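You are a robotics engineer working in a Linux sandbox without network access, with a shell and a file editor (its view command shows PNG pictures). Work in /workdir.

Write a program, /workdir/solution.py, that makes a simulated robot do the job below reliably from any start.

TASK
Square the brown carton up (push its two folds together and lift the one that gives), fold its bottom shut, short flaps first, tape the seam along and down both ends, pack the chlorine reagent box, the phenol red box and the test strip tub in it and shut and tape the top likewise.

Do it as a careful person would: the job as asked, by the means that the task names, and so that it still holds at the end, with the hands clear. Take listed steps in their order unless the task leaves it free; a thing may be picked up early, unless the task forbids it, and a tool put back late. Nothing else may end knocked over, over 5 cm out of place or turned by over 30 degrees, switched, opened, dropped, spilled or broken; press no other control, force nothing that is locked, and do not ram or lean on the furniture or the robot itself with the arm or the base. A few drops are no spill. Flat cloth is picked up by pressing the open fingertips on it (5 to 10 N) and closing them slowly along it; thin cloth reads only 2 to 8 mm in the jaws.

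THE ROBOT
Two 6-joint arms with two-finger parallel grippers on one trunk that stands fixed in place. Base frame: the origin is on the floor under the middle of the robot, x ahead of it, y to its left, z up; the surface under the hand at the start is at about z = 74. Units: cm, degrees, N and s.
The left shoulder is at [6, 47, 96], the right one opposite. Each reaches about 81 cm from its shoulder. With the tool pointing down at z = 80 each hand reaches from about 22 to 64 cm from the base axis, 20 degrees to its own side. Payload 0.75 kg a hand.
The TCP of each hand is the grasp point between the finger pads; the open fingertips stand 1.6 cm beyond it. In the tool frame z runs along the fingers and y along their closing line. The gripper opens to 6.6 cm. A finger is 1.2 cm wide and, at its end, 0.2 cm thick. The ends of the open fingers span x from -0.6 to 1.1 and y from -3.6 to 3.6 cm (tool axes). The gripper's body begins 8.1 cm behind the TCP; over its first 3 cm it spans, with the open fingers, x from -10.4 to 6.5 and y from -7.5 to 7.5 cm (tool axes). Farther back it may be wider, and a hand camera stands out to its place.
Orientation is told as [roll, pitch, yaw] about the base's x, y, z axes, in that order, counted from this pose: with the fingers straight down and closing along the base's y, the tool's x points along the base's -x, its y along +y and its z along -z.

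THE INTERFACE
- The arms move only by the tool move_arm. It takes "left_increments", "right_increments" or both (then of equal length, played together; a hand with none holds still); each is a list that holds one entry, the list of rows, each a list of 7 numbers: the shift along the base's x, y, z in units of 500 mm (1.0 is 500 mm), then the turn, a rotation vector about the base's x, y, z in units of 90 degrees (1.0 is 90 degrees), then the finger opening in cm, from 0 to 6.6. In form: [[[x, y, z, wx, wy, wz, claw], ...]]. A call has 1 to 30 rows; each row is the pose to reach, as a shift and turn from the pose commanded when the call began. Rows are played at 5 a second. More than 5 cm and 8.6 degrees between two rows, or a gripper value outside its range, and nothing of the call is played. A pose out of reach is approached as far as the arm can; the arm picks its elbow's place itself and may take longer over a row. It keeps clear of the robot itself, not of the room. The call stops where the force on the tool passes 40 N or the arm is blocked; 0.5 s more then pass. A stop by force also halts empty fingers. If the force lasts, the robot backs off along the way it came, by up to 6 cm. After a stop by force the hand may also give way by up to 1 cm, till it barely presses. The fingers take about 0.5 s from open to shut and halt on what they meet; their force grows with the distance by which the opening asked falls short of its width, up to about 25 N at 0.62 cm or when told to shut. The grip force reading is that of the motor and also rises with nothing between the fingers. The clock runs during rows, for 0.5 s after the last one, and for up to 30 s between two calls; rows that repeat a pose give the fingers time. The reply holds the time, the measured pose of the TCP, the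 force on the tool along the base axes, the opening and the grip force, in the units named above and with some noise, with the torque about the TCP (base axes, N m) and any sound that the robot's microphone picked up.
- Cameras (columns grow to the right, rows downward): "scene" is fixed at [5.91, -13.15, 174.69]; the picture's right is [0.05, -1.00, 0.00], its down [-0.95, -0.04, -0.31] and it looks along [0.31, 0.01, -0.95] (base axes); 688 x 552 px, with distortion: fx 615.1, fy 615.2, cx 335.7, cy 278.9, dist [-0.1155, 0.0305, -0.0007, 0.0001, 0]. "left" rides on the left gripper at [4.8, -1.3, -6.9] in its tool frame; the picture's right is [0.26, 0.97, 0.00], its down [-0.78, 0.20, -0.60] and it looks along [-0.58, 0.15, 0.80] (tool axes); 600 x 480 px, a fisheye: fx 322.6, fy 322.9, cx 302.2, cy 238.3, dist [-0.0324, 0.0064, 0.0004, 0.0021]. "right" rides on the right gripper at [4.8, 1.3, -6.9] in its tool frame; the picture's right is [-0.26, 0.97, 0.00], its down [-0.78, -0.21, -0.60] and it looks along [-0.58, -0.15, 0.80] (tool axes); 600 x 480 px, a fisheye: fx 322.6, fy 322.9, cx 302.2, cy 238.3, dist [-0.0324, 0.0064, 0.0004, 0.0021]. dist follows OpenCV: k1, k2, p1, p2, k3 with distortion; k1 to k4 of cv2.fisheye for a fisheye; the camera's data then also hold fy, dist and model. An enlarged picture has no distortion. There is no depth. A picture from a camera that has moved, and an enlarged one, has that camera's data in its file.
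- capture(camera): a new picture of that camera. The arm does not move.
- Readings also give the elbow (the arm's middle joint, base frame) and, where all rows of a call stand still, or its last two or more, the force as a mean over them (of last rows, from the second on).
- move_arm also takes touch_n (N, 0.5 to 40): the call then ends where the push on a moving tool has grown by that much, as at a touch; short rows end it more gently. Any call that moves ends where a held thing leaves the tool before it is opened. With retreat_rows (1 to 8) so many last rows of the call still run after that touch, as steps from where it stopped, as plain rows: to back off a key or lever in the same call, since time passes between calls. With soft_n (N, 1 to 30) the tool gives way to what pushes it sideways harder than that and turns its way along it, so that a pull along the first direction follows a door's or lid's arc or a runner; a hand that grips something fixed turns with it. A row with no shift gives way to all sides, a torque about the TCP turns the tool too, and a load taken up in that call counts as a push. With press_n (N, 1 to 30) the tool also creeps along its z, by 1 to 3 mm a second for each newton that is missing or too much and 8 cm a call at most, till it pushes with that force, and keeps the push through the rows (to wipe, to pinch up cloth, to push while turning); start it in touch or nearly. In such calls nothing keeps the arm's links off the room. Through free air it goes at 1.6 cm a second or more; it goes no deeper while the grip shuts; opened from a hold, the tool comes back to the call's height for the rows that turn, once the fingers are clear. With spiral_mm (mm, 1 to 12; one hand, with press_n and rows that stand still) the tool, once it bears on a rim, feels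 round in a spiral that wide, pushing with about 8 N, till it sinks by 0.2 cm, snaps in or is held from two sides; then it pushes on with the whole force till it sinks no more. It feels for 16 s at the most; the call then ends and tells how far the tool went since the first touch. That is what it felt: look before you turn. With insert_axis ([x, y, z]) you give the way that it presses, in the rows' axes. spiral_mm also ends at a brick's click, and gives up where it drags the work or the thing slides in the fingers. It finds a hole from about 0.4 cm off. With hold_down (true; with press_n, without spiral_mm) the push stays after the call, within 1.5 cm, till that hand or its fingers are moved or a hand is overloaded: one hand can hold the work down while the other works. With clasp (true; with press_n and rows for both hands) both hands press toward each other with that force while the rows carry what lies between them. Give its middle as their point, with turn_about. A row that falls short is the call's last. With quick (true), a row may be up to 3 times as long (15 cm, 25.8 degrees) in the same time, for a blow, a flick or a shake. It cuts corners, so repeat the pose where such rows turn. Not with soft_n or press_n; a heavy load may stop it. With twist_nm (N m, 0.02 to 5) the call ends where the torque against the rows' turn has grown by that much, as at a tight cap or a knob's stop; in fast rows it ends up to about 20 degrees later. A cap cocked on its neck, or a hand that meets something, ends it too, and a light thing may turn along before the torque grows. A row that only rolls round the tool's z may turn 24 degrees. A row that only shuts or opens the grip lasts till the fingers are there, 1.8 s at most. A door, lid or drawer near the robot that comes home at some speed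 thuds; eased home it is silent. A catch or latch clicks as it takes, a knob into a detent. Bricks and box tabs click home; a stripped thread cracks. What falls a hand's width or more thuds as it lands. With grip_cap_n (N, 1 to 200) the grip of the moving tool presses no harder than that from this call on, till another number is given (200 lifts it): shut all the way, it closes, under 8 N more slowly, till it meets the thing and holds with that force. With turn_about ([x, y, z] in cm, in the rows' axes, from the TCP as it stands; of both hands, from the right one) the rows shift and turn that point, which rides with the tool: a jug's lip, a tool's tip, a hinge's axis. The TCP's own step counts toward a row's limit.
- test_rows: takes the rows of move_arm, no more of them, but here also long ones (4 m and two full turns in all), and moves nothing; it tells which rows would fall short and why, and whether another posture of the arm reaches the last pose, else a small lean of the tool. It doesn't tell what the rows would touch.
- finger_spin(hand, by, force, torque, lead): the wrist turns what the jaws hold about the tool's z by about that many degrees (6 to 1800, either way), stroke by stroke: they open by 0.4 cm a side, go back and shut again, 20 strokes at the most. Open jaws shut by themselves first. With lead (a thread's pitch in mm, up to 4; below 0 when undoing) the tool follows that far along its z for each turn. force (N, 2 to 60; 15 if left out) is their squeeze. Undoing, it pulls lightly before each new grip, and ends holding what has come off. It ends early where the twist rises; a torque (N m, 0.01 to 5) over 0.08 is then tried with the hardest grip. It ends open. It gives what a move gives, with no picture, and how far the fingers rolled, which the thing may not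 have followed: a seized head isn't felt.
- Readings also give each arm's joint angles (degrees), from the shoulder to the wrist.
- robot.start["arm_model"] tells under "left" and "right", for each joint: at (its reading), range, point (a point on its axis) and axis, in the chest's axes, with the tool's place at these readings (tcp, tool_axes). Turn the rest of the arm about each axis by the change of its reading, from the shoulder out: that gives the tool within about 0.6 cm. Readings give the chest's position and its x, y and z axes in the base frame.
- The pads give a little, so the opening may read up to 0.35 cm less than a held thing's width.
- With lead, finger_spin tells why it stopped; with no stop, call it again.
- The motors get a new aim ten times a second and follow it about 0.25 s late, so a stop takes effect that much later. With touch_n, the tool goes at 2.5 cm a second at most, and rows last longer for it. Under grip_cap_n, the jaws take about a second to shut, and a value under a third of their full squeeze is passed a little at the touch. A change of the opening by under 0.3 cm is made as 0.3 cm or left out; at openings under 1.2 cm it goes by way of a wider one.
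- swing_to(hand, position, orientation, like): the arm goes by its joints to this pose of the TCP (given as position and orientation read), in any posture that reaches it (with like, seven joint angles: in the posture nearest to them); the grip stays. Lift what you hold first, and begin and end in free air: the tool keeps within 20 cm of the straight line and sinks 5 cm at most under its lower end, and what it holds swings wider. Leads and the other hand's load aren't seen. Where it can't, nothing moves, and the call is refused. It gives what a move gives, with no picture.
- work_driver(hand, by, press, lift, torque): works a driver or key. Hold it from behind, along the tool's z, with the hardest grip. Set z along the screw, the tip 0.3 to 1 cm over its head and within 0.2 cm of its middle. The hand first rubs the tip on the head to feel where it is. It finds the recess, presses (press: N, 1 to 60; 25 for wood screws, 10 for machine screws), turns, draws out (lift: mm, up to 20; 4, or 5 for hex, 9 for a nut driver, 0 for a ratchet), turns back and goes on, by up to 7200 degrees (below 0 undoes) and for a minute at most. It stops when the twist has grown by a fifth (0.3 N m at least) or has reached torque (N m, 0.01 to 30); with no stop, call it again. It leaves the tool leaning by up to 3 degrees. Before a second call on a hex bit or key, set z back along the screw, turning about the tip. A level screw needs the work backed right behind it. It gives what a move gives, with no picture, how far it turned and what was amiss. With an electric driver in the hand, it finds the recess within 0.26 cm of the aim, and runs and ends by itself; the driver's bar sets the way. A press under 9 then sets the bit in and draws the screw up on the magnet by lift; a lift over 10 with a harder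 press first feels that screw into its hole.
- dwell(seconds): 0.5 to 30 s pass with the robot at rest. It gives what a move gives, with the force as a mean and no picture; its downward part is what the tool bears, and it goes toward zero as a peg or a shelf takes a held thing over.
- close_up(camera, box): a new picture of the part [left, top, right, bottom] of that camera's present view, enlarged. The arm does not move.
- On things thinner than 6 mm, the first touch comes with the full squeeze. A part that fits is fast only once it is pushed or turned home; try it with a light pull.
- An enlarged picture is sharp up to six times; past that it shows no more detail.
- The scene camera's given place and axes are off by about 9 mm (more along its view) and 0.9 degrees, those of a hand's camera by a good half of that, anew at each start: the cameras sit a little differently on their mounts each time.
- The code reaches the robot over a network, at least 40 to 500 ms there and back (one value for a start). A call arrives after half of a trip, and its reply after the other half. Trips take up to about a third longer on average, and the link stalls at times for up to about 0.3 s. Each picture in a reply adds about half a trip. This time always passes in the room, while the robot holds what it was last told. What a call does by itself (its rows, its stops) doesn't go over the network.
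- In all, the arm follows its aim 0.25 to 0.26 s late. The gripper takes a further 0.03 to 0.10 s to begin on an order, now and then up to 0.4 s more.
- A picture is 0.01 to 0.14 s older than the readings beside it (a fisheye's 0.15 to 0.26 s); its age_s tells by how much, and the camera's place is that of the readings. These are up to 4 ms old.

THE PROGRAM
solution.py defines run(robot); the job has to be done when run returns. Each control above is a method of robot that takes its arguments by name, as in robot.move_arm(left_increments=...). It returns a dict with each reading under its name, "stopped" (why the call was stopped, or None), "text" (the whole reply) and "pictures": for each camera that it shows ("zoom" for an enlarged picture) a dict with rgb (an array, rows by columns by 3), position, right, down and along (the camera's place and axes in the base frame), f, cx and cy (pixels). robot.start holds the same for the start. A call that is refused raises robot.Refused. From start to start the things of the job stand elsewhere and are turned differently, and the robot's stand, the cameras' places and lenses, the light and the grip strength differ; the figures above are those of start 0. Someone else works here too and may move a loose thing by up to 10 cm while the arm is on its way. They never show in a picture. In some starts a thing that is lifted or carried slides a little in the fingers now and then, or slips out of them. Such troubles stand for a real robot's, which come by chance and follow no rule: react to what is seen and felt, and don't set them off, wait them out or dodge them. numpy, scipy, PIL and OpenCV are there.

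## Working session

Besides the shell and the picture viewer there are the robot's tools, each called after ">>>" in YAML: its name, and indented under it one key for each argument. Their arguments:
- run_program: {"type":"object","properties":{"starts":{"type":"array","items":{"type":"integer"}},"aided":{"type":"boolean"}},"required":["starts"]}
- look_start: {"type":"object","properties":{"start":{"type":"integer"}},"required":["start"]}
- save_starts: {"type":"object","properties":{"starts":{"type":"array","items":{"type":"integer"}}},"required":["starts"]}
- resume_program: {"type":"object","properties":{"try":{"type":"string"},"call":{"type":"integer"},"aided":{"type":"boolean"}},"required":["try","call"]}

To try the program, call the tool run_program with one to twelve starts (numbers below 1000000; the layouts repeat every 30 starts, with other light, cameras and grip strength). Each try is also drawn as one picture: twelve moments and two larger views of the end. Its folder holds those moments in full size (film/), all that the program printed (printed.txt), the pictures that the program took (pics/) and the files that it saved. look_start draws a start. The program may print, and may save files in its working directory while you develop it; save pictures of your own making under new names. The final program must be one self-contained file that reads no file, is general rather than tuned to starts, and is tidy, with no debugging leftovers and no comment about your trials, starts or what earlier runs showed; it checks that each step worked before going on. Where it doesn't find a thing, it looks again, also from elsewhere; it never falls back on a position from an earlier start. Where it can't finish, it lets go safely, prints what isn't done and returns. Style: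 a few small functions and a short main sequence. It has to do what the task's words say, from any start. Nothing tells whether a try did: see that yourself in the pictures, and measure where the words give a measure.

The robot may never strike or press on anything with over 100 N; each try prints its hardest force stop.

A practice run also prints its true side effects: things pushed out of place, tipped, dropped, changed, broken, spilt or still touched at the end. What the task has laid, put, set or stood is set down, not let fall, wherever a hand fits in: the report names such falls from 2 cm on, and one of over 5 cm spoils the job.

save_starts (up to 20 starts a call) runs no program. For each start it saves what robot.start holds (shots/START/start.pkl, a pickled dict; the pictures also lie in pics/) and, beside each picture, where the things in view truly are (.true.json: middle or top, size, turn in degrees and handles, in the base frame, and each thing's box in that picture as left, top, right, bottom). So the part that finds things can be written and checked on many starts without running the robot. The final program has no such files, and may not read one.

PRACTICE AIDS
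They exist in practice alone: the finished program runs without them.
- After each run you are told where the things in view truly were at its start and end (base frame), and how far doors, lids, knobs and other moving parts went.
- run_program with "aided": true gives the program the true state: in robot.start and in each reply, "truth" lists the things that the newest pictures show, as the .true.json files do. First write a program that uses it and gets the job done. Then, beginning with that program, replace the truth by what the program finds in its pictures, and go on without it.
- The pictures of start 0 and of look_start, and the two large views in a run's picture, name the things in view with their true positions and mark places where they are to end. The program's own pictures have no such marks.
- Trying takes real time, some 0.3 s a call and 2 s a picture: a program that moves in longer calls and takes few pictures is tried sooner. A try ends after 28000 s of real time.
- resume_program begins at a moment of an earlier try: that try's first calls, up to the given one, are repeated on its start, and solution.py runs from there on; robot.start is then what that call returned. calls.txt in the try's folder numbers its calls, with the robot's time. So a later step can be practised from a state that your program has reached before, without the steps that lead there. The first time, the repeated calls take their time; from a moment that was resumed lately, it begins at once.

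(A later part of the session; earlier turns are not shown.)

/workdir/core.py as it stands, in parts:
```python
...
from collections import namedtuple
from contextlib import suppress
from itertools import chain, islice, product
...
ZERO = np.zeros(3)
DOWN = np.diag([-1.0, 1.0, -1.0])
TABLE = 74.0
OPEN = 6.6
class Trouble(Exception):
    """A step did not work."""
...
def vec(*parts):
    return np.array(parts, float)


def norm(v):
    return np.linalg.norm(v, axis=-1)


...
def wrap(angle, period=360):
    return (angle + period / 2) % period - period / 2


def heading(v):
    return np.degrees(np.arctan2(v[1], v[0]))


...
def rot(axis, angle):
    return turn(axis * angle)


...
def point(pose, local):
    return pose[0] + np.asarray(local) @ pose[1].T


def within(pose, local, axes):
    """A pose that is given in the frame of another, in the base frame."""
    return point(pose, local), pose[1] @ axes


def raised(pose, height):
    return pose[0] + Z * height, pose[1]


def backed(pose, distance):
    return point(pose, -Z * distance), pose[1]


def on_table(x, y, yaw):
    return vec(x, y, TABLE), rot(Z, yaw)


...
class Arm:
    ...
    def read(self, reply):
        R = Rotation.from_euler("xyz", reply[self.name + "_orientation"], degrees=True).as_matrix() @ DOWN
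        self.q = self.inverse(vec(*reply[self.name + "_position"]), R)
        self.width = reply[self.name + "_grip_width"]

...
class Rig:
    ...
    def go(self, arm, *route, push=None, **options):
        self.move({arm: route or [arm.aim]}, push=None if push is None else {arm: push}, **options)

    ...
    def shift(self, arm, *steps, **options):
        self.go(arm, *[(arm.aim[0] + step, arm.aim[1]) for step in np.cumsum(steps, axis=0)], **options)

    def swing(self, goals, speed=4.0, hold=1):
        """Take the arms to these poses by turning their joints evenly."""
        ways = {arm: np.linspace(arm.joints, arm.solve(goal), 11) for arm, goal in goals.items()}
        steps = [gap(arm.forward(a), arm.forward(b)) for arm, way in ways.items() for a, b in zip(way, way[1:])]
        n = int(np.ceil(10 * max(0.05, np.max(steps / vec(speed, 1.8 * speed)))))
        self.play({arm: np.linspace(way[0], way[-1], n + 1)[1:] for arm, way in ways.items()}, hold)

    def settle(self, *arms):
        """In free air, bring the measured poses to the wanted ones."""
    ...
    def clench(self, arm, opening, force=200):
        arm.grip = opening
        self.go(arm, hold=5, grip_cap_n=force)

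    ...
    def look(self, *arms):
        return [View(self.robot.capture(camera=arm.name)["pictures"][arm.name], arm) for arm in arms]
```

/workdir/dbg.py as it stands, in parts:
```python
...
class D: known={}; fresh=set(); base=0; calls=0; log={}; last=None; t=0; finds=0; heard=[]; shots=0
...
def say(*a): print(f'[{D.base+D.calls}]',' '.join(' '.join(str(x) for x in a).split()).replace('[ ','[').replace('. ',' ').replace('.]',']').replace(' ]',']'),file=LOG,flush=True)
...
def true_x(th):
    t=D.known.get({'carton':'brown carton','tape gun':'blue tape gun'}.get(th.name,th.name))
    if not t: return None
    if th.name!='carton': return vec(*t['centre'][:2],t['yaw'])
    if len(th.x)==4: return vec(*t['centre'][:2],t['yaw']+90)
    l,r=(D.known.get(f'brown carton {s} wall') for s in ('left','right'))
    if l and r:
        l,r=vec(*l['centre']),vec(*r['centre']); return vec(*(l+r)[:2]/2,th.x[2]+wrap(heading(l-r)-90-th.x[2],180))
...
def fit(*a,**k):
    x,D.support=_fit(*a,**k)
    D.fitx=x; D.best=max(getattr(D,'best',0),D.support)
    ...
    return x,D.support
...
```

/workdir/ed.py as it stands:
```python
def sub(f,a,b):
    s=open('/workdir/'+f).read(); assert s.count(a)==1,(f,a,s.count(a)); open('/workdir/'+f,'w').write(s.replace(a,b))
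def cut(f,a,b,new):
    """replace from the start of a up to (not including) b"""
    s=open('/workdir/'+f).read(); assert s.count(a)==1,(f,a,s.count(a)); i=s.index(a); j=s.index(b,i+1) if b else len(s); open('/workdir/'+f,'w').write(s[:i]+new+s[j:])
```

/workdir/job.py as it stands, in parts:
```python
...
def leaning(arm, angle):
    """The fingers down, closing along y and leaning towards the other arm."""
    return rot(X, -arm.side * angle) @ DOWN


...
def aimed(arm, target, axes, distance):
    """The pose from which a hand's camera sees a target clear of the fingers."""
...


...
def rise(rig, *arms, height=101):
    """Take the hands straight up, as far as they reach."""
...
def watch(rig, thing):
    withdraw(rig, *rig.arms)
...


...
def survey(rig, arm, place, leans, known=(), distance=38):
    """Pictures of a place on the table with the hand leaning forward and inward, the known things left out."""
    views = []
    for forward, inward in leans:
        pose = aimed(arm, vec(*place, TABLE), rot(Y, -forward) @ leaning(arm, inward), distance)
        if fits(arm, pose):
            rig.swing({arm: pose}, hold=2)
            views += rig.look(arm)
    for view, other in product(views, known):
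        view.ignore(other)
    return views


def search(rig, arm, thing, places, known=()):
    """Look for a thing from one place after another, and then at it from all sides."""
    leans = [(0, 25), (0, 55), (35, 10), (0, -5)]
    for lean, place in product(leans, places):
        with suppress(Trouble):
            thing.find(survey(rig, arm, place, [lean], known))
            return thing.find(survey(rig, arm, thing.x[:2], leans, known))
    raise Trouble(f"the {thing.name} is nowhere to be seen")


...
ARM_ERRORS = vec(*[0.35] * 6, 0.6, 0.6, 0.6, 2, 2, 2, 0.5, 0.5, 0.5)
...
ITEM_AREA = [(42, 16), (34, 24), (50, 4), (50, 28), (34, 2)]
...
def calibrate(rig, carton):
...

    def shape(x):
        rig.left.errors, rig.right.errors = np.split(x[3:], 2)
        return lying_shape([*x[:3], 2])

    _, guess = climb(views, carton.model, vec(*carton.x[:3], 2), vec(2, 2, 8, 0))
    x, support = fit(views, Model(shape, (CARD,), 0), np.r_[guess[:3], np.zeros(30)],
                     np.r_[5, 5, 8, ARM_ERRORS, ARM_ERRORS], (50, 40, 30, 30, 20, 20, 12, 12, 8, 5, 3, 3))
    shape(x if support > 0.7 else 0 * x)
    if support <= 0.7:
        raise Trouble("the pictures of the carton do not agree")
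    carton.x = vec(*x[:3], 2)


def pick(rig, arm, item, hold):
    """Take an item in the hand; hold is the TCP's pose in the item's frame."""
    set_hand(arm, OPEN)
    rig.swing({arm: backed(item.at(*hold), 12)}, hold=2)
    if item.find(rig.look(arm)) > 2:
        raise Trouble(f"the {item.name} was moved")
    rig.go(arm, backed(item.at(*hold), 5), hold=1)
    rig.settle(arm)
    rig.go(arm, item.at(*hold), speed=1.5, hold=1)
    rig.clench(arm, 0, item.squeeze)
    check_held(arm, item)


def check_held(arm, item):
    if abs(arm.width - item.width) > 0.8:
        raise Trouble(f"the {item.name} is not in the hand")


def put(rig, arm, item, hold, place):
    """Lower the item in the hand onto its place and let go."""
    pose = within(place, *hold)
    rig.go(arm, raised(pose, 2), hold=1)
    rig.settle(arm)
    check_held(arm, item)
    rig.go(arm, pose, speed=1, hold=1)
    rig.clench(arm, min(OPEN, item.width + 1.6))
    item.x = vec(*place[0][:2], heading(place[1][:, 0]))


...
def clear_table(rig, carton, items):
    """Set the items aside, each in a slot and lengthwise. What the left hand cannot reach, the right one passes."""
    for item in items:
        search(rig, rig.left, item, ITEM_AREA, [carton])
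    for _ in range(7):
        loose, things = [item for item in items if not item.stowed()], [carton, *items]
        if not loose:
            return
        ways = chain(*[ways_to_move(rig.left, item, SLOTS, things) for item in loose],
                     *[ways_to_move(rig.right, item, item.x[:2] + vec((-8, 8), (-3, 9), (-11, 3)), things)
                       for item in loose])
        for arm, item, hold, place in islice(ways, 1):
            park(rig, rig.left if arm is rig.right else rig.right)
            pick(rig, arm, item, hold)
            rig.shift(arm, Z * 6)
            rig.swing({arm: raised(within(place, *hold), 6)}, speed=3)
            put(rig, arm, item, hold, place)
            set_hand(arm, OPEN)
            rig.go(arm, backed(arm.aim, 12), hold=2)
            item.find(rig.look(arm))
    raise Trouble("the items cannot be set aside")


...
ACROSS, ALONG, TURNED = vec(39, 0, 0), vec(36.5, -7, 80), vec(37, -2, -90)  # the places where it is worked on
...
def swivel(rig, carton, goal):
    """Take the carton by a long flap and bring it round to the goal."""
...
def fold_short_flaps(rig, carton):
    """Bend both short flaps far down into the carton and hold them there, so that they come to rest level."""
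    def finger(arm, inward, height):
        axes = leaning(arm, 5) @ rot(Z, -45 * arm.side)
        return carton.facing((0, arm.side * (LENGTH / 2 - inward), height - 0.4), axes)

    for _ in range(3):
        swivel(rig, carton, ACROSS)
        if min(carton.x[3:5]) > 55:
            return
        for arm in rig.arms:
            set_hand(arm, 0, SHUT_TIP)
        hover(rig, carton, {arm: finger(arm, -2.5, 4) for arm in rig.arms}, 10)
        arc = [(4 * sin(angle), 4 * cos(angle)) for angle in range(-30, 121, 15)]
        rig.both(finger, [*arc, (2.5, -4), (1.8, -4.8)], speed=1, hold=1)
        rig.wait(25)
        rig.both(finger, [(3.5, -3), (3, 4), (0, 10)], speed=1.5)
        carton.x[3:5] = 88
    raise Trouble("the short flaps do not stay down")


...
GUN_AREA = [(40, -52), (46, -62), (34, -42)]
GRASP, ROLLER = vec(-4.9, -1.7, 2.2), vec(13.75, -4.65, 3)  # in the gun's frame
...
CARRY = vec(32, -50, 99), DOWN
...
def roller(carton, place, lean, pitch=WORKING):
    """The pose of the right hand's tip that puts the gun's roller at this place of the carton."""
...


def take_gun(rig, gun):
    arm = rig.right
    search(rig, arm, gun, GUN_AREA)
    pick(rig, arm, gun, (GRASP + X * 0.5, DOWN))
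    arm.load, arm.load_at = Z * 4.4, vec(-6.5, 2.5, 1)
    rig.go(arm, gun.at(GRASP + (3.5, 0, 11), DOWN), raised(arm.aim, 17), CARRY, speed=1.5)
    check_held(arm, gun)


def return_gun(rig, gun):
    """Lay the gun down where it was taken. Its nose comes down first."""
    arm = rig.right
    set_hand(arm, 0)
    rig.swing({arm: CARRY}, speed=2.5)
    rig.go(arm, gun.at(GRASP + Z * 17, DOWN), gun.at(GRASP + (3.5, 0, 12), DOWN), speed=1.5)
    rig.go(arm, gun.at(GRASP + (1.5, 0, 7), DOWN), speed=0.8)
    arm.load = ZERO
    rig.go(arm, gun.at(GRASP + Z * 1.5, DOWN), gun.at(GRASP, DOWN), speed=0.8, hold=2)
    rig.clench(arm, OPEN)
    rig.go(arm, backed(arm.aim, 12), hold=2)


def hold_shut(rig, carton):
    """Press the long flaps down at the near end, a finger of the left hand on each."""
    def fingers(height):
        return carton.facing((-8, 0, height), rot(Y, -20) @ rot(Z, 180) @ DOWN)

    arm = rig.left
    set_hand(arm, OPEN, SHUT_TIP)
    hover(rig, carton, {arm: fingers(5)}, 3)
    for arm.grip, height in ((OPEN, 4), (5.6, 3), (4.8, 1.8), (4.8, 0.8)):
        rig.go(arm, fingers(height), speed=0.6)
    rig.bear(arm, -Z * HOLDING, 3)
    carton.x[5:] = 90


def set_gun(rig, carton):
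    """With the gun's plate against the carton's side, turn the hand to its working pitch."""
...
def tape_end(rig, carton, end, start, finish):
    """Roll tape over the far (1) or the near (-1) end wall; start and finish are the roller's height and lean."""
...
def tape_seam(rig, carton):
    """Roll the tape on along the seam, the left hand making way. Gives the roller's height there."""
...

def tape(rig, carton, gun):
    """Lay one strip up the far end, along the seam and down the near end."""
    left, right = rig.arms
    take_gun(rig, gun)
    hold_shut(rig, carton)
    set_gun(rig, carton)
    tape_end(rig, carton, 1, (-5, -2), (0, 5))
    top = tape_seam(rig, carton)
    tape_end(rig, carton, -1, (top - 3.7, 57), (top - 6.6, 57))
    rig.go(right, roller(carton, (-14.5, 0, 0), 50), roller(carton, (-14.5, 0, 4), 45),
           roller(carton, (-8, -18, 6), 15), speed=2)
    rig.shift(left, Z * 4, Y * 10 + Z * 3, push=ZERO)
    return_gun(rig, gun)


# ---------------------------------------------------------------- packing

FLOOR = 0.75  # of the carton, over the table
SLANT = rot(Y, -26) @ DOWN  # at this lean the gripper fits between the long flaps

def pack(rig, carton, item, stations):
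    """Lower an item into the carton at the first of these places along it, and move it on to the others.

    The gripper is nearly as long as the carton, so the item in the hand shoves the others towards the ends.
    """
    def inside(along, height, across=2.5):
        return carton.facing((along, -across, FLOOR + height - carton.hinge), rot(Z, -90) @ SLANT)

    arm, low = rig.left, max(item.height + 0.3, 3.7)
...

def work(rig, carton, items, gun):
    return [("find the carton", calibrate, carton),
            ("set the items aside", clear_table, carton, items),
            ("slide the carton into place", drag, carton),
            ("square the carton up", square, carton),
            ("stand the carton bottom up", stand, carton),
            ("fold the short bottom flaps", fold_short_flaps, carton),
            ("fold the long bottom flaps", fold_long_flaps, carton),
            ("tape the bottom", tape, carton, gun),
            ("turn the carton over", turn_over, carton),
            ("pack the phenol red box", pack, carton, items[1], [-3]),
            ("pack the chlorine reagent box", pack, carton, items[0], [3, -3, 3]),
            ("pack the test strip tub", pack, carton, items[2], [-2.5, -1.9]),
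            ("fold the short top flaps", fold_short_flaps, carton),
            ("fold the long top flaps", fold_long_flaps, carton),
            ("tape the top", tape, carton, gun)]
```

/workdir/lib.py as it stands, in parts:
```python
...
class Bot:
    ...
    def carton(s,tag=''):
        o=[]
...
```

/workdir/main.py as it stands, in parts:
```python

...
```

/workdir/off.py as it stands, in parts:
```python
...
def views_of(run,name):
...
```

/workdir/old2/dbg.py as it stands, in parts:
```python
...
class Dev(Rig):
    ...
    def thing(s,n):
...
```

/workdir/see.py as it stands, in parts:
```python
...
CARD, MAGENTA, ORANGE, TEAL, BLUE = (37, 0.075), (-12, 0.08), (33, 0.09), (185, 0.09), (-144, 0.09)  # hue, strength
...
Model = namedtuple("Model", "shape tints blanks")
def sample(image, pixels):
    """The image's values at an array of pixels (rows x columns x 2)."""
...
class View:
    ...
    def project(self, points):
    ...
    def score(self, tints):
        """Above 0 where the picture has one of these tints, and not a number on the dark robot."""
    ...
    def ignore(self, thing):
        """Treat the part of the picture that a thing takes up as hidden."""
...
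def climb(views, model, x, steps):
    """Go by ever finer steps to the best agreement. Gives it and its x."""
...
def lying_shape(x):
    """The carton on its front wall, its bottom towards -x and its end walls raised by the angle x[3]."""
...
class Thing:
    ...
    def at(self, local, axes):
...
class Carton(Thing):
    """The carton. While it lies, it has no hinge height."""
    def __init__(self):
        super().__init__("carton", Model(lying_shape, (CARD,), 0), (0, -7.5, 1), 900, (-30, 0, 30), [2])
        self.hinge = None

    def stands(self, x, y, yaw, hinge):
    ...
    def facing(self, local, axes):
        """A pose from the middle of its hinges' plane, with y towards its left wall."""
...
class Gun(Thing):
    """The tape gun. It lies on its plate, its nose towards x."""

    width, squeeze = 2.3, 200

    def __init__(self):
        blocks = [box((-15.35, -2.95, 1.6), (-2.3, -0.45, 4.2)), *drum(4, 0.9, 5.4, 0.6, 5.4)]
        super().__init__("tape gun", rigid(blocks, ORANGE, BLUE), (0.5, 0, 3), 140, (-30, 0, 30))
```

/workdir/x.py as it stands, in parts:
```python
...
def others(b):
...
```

```bash
cd /workdir; python3 - <<'E'
from ed import *
sub('core.py','from contextlib import suppress','from contextlib import contextmanager, suppress')
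cut('job.py','    def shape(x):\n        rig.left.errors','def pick(','''    def shape(x):
        rig.left.errors, rig.right.errors = np.split(x[3:], 2)
        return lying_shape([*x[:3], 2])

    for twist in (0, 20, -20, 40, -40):
        _, guess = climb(views, carton.model, vec(*carton.x[:2], carton.x[2] + twist, 2), vec(2, 2, 8, 0))
        x, support = fit(views, Model(shape, (CARD,), 0), np.r_[guess[:3], np.zeros(30)],
                         np.r_[5, 5, 8, ARM_ERRORS, ARM_ERRORS], (50, 40, 30, 30, 20, 20, 12, 12, 8, 5, 3, 3))
        shape(x if support > 0.7 else 0 * x)
        if support > 0.7:
            carton.x = vec(*x[:3], 2)
            return
    raise Trouble("the pictures of the carton do not agree")


''')
cut('job.py','def check_held(','def put(','''def has(arm, item):
    return arm.grip == 0 and abs(arm.width - item.width) < 0.8


def check_held(arm, item):
    if not has(arm, item):
        raise Trouble(f"the {item.name} is not in the hand")


@contextmanager
def holding(rig, arm, item, hold):
    """Pick an item up for some work. Where that fails, put it back."""
    pick(rig, arm, item, hold)
    try:
        yield
    except Trouble:
        if has(arm, item):
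            rise(rig, arm)
            rig.swing({arm: raised(item.at(*hold), 16)}, speed=3)
            put(rig, arm, item, hold, item.pose)
        raise


''')
sub('job.py','''            pick(rig, arm, item, hold)
            rig.shift(arm, Z * 6)
            rig.swing({arm: raised(within(place, *hold), 6)}, speed=3)
            put(rig, arm, item, hold, place)
''','''            with holding(rig, arm, item, hold):
                rig.shift(arm, Z * 6)
                rig.swing({arm: raised(within(place, *hold), 6)}, speed=3)
                put(rig, arm, item, hold, place)
''')
sub('job.py','search(rig, rig.left, item, ITEM_AREA, [carton])\n    for _ in range(7)','search(rig, rig.left, item, ITEM_AREA, [carton])\n    for _ in range(7)')
sub('job.py','''    for lean, place in product(leans, places):''','''    for lean, place in product(leans, [thing.x[:2]] * int(thing.x[:2].any()) + places):''')
sub('job.py','(2.5, -4), (1.8, -4.8)]','(2.6, -3.8), (2.2, -4.4)]')
cut('job.py','def take_gun(','def hold_shut(','''def take_gun(rig, gun):
    arm = rig.right
    search(rig, arm, gun, GUN_AREA)
    pick(rig, arm, gun, (GRASP + X * 0.5, DOWN))
    gun.home = gun.home or gun.pose
    arm.load, arm.load_at = Z * 4.4, vec(-6.5, 2.5, 1)


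def return_gun(rig, gun):
    """Lay the gun down where it was taken. Its nose comes down first."""
    def over(ahead, height):
        return within(gun.home, GRASP + (ahead, 0, height), DOWN)

    arm = rig.right
    rise(rig, *rig.arms, height=98)
    arm.tip = ZERO
    rig.swing({arm: CARRY}, speed=2.5)
    rig.go(arm, over(0, 17), over(3.5, 12), speed=1.5)
    rig.go(arm, over(1.5, 7), speed=0.8)
    arm.load = ZERO
    rig.go(arm, over(0, 1.5), over(0, 0), speed=0.8, hold=2)
    check_held(arm, gun)
    rig.clench(arm, OPEN)
    gun.x, gun.home = vec(*gun.home[0][:2], heading(gun.home[1][:, 0])), None
    rig.go(arm, backed(arm.aim, 12), hold=2)


''')
cut('job.py','def tape(rig','# ---------------------------------------------------------------- packing','''def lay_strip(rig, carton, gun):
    """Lay one strip up the far end, along the seam and down the near end."""
    left, right = rig.arms
    rig.go(right, gun.at(GRASP + (3.5, 0, 11), DOWN), raised(right.aim, 17), CARRY, speed=1.5)
    hold_shut(rig, carton)
    check_held(right, gun)
    set_gun(rig, carton)
    check_held(right, gun)
    tape_end(rig, carton, 1, (-5, -2), (0, 5))
    top = tape_seam(rig, carton)
    tape_end(rig, carton, -1, (top - 3.7, 57), (top - 6.6, 57))
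    rig.go(right, roller(carton, (-14.5, 0, 0), 50), roller(carton, (-14.5, 0, 4), 45),
           roller(carton, (-8, -18, 6), 15), speed=2)
    rig.shift(left, Z * 4, Y * 10 + Z * 3, push=ZERO)


def tape(rig, carton, gun):
    watch(rig, carton)
    take_gun(rig, gun)
    try:
        lay_strip(rig, carton, gun)
    finally:
        if has(rig.right, gun):
            return_gun(rig, gun)
        rig.right.load = ZERO
    check_gun_home = gun.home
    watch(rig, carton)
    if min(carton.x[5:]) < 80:
        raise Trouble("the tape does not hold the flaps down")


''')
sub('job.py','    check_gun_home = gun.home\n','''    if gun.home:
        raise Trouble("the tape gun is not back in its place")
''')
cut('job.py','def pack(rig','def work(rig','''def filled(rig, carton):
    """Look into the carton. Gives the area, in square cm, that is not bare card."""
    arm = rig.left
    rig.swing({arm: aimed(arm, vec(*carton.x[:2] - (1, 0), TABLE + 4), rot(Y, 10) @ leaning(arm, 12), 27)}, hold=2)
    view, = rig.look(arm)
    inside = np.stack(np.meshgrid(np.arange(-7, 7, 0.5), np.arange(-10.5, 10.5, 0.5), 4), -1)[:, :, 0]
    return np.sum(sample(view.score((CARD,)), view.project(point(carton.pose, inside))) < -0.02) / 4


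def lower_in(rig, carton, item, stations):
    """Lower the item in the hand into the carton at the first of these places along it, and go on to the others.

    The gripper is nearly as long as the carton, so the item in the hand has to shove another to the end.
    """
    def inside(along, height, across=2.5):
        return carton.facing((along, -across, FLOOR + height - carton.hinge), rot(Z, -90) @ SLANT)

    arm = rig.left
    rig.shift(arm, Z * 20)
    rig.swing({arm: inside(0, 22.5, 3.3)}, speed=3, hold=1)
    check_held(arm, item)
    rig.settle(arm)
    rig.go(arm, inside(0, 9.5, 3.3), inside(stations[0], 8.5), speed=1.5, hold=1)
    rig.settle(arm)
    rig.go(arm, *[inside(along, 5) for along in stations], inside(stations[-1], max(item.height + 0.3, 3.7)),
           speed=0.8, hold=2)
    rig.clench(arm, item.width + 1)
    rig.go(arm, inside(stations[-1], 7), inside(0, 9.5, 3.3), inside(0, 21, 3.3), speed=2)


def pack(rig, carton, items, stations):
    """Pack the first of these items."""
    item = items[0]
    for _ in range(3):
        swivel(rig, carton, TURNED)
        area = filled(rig, carton)
        if area > carton.filled + 8:
            carton.filled = area
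            return
        clear_table(rig, carton, items)
        item.x[2] *= not item.round
        grip = vec(max(0, item.length / 2 - 3.2), 0, item.height)
        holds = [(rot(Z, flip) @ grip, rot(Z, flip) @ SLANT) for flip in (0, 180)]
        with holding(rig, rig.left, item, min(holds, key=lambda hold: abs(backed(item.at(*hold), 10)[0][0] - 41))):
            lower_in(rig, carton, item, stations)
    raise Trouble(f"the {item.name} is not in the carton")


''')
sub('job.py','''            ("pack the phenol red box", pack, carton, items[1], [-3]),
            ("pack the chlorine reagent box", pack, carton, items[0], [3, -3, 3]),
            ("pack the test strip tub", pack, carton, items[2], [-2.5, -1.9]),''','''            ("pack the chlorine reagent box", pack, carton, items, [-3]),
            ("pack the phenol red box", pack, carton, items[1:], [3, -3.4, 3.3]),
            ("pack the test strip tub", pack, carton, items[2:], [-2.4, -1.9]),''')
sub('see.py','''        self.hinge = None
''','''        self.hinge, self.filled = None, 0
''')
sub('see.py','''    width, squeeze = 2.3, 200
''','''    proof, width, squeeze = 0.5, 2.3, 200
    home = None  # the pose that it has to be brought back to
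''')
sub('job.py','''    for view, other in product(views, known):
        view.ignore(other)''','''    for view, other in product(views, known):
        view.ignore(other)''')
E
cat >> dry_extra.py <<'E'
def filled(rig,carton):
    arm=rig.left; rig.swing({arm: g['aimed'](arm, vec(*carton.x[:2] - (1, 0), 78), g['rot'](g['Y'], 10) @ g['leaning'](arm, 12), 27)})
    g['D'].fl=getattr(g['D'],'fl',0)+1
    return carton.filled+(0 if g['D'].fl%2 else 20)
g['filled']=filled
E
cat >> dbg.py <<'E'
_filled=filled
def filled(rig,carton):
    a=_filled(rig,carton); t=true_x(carton); o=''
    if t is not None:
        T=on_table(*t[:2],wrap(t[2],90))
        for it in D.things[1:4]:
            k=D.known[it.name]; p=(vec(*k['centre'])-T[0])@T[1]
            if norm(p[:2])<13: o+=f" {it.name[:2]}{p.round(1)}y{wrap(k['yaw']-t[2],180):.0f}t{k['tilt']}"
    say('filled',a,o); return a
E
cat > an33.py <<'E'
from off import *
exec(open('job.py').read())
for n in ('a00','a01','a02'):
    V,d=views_of('095',n); view=V[0]; pose=on_table(36,-1.8,-91)
    inside = np.stack(np.meshgrid(np.arange(-7, 7, 0.5), np.arange(-10.5, 10.5, 0.5), 4), -1)[:, :, 0]
    s=sample(view.score((CARD,)), view.project(point(pose, inside))); print([np.sum(s<t)/4 for t in (0.02,0,-0.02,-0.04)],np.isnan(s).sum()/4,np.nanmedian(s))
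V,d=views_of('071_start28','calib'); c=Carton(); arms={v.arm.name:v.arm for v in V}
for a in arms.values(): a.errors=np.zeros(15)
for yaw in (0,14,34,54):
    t0=time.time(); print(yaw,climb(V,c.model,vec(34,-10,yaw,2),vec(2,2,8,0)),time.time()-t0)
E
python3 an33.py
```

```text
[np.float64(19.25), np.float64(17.0), np.float64(15.25), np.float64(13.0)] 66.25 0.16388696
[np.float64(62.25), np.float64(59.5), np.float64(56.0), np.float64(46.75)] 91.5 0.15911476
[np.float64(83.75), np.float64(80.25), np.float64(76.5), np.float64(69.75)] 91.5 0.1499863
0 (np.float64(10997.189075253127), array([33.5, -7. , 34. ,  2. ])) 2.125924587249756
14 (np.float64(11029.421179094305), array([34. , -7.5, 34. ,  2. ])) 1.985384225845337
34 (np.float64(11029.421179094305), array([34. , -7.5, 34. ,  2. ])) 1.117246389389038
54 (np.float64(10950.122732423892), array([33., -8., 38.,  2.])) 1.5650155544281006
```

```bash
cd /workdir && wc -l core.py see.py job.py main.py dbg.py mk.py && cat core.py
```

```text
  325 core.py
  328 see.py
  669 job.py
   32 main.py
  135 dbg.py
   17 mk.py
 1506 total
"""Square a carton up, shut and tape its bottom, pack three things, shut and tape its top.

Lengths are in cm, angles in degrees and forces in N. A pose is (position, axes) in the base frame.
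"""
import re
from collections import namedtuple
from contextlib import contextmanager, suppress
from itertools import chain, islice, product

import cv2
import numpy as np
from scipy.spatial.transform import Rotation

X, Y, Z = np.eye(3)
ZERO = np.zeros(3)
DOWN = np.diag([-1.0, 1.0, -1.0])
TABLE = 74.0
OPEN = 6.6


class Trouble(Exception):
    """A step did not work."""


# ---------------------------------------------------------------- geometry

def vec(*parts):
    return np.array(parts, float)


def norm(v):
    return np.linalg.norm(v, axis=-1)


def unit(v):
    return np.asarray(v, float) / norm(v)


def cos(angle):
    return np.cos(np.radians(angle))


def sin(angle):
    return np.sin(np.radians(angle))


def wrap(angle, period=360):
    return (angle + period / 2) % period - period / 2


def heading(v):
    return np.degrees(np.arctan2(v[1], v[0]))


def turn(vector):
    return cv2.Rodrigues(np.radians(vector))[0]


def rot(axis, angle):
    return turn(axis * angle)


def rotvec(R):
    return Rotation.from_matrix(R).as_rotvec(degrees=True)


def point(pose, local):
    return pose[0] + np.asarray(local) @ pose[1].T


def within(pose, local, axes):
    """A pose that is given in the frame of another, in the base frame."""
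    return point(pose, local), pose[1] @ axes


def raised(pose, height):
    return pose[0] + Z * height, pose[1]


def backed(pose, distance):
    return point(pose, -Z * distance), pose[1]


def on_table(x, y, yaw):
    return vec(x, y, TABLE), rot(Z, yaw)


def between(a, b, share):
    """The pose that lies this share of the way from a to b."""
    return a[0] + (b[0] - a[0]) * share, turn(rotvec(b[1] @ a[1].T) * share) @ a[1]


def gap(a, b):
    """The distance and the angle between two poses."""
    return norm(b[0] - a[0]), norm(rotvec(b[1] @ a[1].T))


# ---------------------------------------------------------------- arms

UPPER, FORE, HAND, CRANK = 30.58, 30.0, 19.97, 11.24
JOINT_RANGE = np.array([[-170, 170], [-100, 67], [26, 170], [-170, 170], [10, 122], [-170, 170]])
STIFFNESS = vec(90, 300, 235, 70, 180, 13)  # N m a radian
FLANGE = np.array([[0.0, 0, 1], [0, 1, 0], [-1, 0, 0]])


class Arm:
    """One arm: its kinematics, its readings and the lag of its soft joints. Its poses are those of its tip."""

    def __init__(self, name, reply):
        self.name = name
        self.side = 1 if name == "left" else -1
        self.shoulder = vec(6, 47 * self.side, 96)
        self.errors = np.zeros(15)  # the camera's place and axes, the joints' zeros, the shoulder's place
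        self.whites = []  # the table's colour in its camera's pictures
        self.grip = OPEN
        self.tip, self.push = ZERO, ZERO  # the point of the tool that does the work, and the force it is to exert
        self.load_at, self.load = ZERO, ZERO  # the same for a weight that is carried
        self.read(reply)
        self.rebase()

    def read(self, reply):
        R = Rotation.from_euler("xyz", reply[self.name + "_orientation"], degrees=True).as_matrix() @ DOWN
        self.q = self.inverse(vec(*reply[self.name + "_position"]), R)
        self.width = reply[self.name + "_grip_width"]

    def rebase(self):
        """Take the measured pose as the one wanted."""
        self.joints = self.turning_point = self.q
        self.lagging, self.trim, self.push = vec(0, -0.7, -0.1, 0, 0, 0), np.zeros(6), ZERO
        self.command = self.forward(self.q - self.lag(self.q))

    def forward(self, q):
        R = rot(Z, -self.side * q[0]) @ rot(Y, q[1])
        wrist = self.shoulder + R @ vec(sin(CRANK), 0, cos(CRANK)) * UPPER
        R = R @ rot(Y, q[2] - 90)
        wrist = wrist + R[:, 0] * FORE
        R = R @ rot(X, -self.side * q[3]) @ rot(Y, q[4]) @ rot(X, -self.side * q[5]) @ FLANGE
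        return wrist + R[:, 2] * HAND, R

    def inverse(self, p, R):
        """The joints for a pose of the TCP, with the elbow up and the wrist bent forward."""
        d = p - R[:, 2] * HAND - self.shoulder
        reach, span = norm(d[:2]), norm(d)
        bend = np.arccos(np.clip((UPPER ** 2 + span ** 2 - FORE ** 2) / (2 * UPPER * span), -1, 1))
        upper = heading((reach, d[2])) + np.degrees(bend)
        fore = heading((reach - UPPER * cos(upper), d[2] - UPPER * sin(upper)))
        wrist = (rot(Z, heading(d)) @ rot(Y, -fore)).T @ R @ FLANGE.T
        a, b, c = Rotation.from_matrix(wrist).as_euler("XYX", degrees=True)
        s = -self.side
        return vec(s * heading(d), 90 - CRANK - upper, CRANK + upper - fore, s * a, b, s * c)

    def pose_at(self, q, tip=ZERO):
        """Where this point of the tool truly is at these readings."""
        p, R = self.forward(q + self.errors[6:12])
        return p + self.errors[12:] + R @ tip, R

    def solve(self, pose):
        return self.inverse(point(pose, -self.tip) - self.errors[12:], pose[1]) - self.errors[6:12]

    def reaches(self, *poses):
        return all(((q > JOINT_RANGE[:, 0]) & (q < JOINT_RANGE[:, 1])).all() for q in map(self.solve, poses))

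    @property
    def pose(self):
        return self.pose_at(self.q, self.tip)

    @property
    def aim(self):
        return self.pose_at(self.joints, self.tip)

    @property
    def error(self):
        return self.pose[0] - self.aim[0]

    def lag(self, q):
        """How far the joints rest from their command, through gravity and friction."""
        elbow = cos(q[1] + q[2] - 90)
        shoulder = elbow + 1.58 * sin(q[1] + CRANK)
        sag = vec(0, 0.53 * shoulder, 0.38 * elbow, 0, 0, 0)
        friction = vec(0.12, 0.39 * shoulder + 0.09, 0.36 * elbow + 0.1, 0.14, 0.14, 0.14)
        return sag + friction * self.lagging

    def give(self, q, force, at):
        """How far the command must lead the joints for this point of the tool to exert a force."""
        if not force.any():
            return 0
        points = np.array([self.pose_at(q + step, at)[0] for step in np.eye(7, 6, -1) * 0.1])
        return np.degrees((points[1:] - points[0]) @ force / 100 / np.radians(0.1) / STIFFNESS)

    def lead(self, q):
        """Set the command that brings the joints to these readings, coming from the last ones."""
        moved = np.abs(q - self.turning_point) > 0.06
        self.lagging = np.where(moved, np.sign(self.turning_point - q), self.lagging)
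        self.turning_point = np.where(moved, q, self.turning_point)
        self.trim = self.trim * np.exp(-np.abs(q - self.joints) / 15)
        self.joints = q
        strain = self.give(q, self.push, self.tip) + self.give(q, self.load, self.load_at)
        self.command = self.forward(q - self.lag(q) + self.trim + strain)

    def correct(self):
        """Make the next command take up what the joints still lack."""
        lack = self.joints - self.q
        off = np.abs(lack) > 0.08
        same_way = np.sign(lack) == -self.lagging
        self.trim = np.clip(self.trim + np.where(off, np.where(same_way, lack, 0.4 * lack), 0), -2, 2)
        self.lagging = np.where(off, -np.sign(lack), self.lagging)

    def resync(self):
        """After a long move in free air, put what is amiss down to the reckoning of the command."""
        (p, R), (wanted, axes) = self.forward(self.q), self.forward(self.joints)
        self.command = self.command[0] + p - wanted, R @ axes.T @ self.command[1]


class Rig:
    """The robot: both arms and their cameras."""

    def __init__(self, robot):
        self.robot = robot
        self.left, self.right = self.arms = Arm("left", robot.start), Arm("right", robot.start)
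        self.rips = 0  # how often tape was heard to come off the roll

    @property
    def free(self):
        return [arm for arm in self.arms if not arm.load.any()]

    def take(self, reply):
        for arm in self.arms:
            arm.read(reply)
        self.rips += sum(line.count("rip") for line in reply["text"].splitlines() if line.startswith("heard"))
        if reply["stopped"] and "left the tool" not in reply["stopped"]:
            for arm in self.arms:
                arm.rebase()
            raise Trouble(reply["stopped"])

    def send(self, arms, commands, **options):
        """Go on from the first of these commands through the others. Something sliding off a finger is no hindrance."""
        steps = commands[:1]
        for command in commands[1:]:
            legs = list(zip(steps[-1], command))
            parts = int(np.max([gap(*leg) for leg in legs] / vec(4.7, 8.2))) + 1
            steps += [[between(*leg, (k + 1) / parts) for leg in legs] for k in range(parts)]
        while steps[1:]:
            call = {}
            for arm, ((p, R), *poses) in zip(arms, zip(*steps[:31])):
                rows = [[*(to - p) / 50, *rotvec(axes @ R.T) / 90, arm.grip] for to, axes in poses]
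                call[arm.name + "_increments"] = [np.array(rows).tolist()]
            reply = self.robot.move_arm(**call, **options)
            self.take(reply)
            if reply["stopped"]:
                row = re.search(r"row (\d+)", reply["stopped"])
                rest = steps[int(row[1]) if row else len(rows):]
                return self.send(arms, [[arm.forward(arm.q) for arm in arms], *rest], **options)
            steps = steps[30:]

    def play(self, tracks, hold=0, push=None, **options):
        """Play rows of joint readings for one or both arms, while their pushes change evenly."""
        n = max(len(rows) for rows in tracks.values())
        pushes = {arm: np.linspace(arm.push, (push or {}).get(arm, arm.push), n + 1)[1:] for arm in tracks}
        commands = [[arm.command for arm in tracks]]
        for i in range(n):
            for arm, rows in tracks.items():
                arm.push = pushes[arm][i]
                arm.lead(rows[i])
            commands.append([arm.command for arm in tracks])
        self.send(list(tracks), commands + commands[-1:] * hold, **options)

    def move(self, routes, speed=3.0, push=None, **options):
        """Lead the tips together, straight from pose to pose of their routes, by so many cm a row."""
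        change = max([norm(force - arm.push) for arm, force in (push or {}).items()], default=0)
        stations = list(zip(*([arm.aim, *route] for arm, route in routes.items())))
        tracks = {arm: [] for arm in routes}
        for starts, ends in zip(stations, stations[1:]):
            distance, angle = np.max([gap(a, b) for a, b in zip(starts, ends)], axis=0)
            n = int(np.ceil(max(0.5, distance / speed, angle / min(6, 4 * speed), change / 2.5 / len(stations[1:]))))
            for arm, a, b in zip(routes, starts, ends):
                tracks[arm] += [arm.solve(between(a, b, (i + 1) / n)) for i in range(n)]
        self.play(tracks, push=push, **options)

    def go(self, arm, *route, push=None, **options):
        self.move({arm: route or [arm.aim]}, push=None if push is None else {arm: push}, **options)

    def both(self, pose, stations, **options):
        """Move both arms through the poses that pose(arm, *station) gives."""
        self.move({arm: [pose(arm, *station) for station in stations] for arm in self.arms}, **options)

    def shift(self, arm, *steps, **options):
        self.go(arm, *[(arm.aim[0] + step, arm.aim[1]) for step in np.cumsum(steps, axis=0)], **options)

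    def swing(self, goals, speed=4.0, hold=1):
        """Take the arms to these poses by turning their joints evenly."""
        ways = {arm: np.linspace(arm.joints, arm.solve(goal), 11) for arm, goal in goals.items()}
        steps = [gap(arm.forward(a), arm.forward(b)) for arm, way in ways.items() for a, b in zip(way, way[1:])]
        n = int(np.ceil(10 * max(0.05, np.max(steps / vec(speed, 1.8 * speed)))))
        self.play({arm: np.linspace(way[0], way[-1], n + 1)[1:] for arm, way in ways.items()}, hold)

    def settle(self, *arms):
        """In free air, bring the measured poses to the wanted ones."""
        for _ in range(3):
            off = [arm for arm in arms if norm(arm.error) > 0.12]
            if not off:
                return
            for arm in off:
                arm.correct()
            self.move({arm: [arm.aim] for arm in off}, hold=1)

    def bear(self, arm, force, most):
        """Advance the tip along a force till it exerts it."""
        way, start = unit(force), arm.aim[0]
        while (arm.aim[0] - start) @ way < most:
            before = arm.pose[0]
            self.shift(arm, way * (max(arm.error @ way, 0) + 0.35), push=force, hold=2)
            lack = -arm.error @ way
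            if lack > (0.25 if (arm.pose[0] - before) @ way < 0.1 else 0.7):
                return self.shift(arm, -way * lack)
        raise Trouble(f"the {arm.name} hand met nothing")

    def clench(self, arm, opening, force=200):
        arm.grip = opening
        self.go(arm, hold=5, grip_cap_n=force)

    def wait(self, seconds):
        self.take(self.robot.dwell(seconds=seconds))

    def look(self, *arms):
        return [View(self.robot.capture(camera=arm.name)["pictures"][arm.name], arm) for arm in arms]
```

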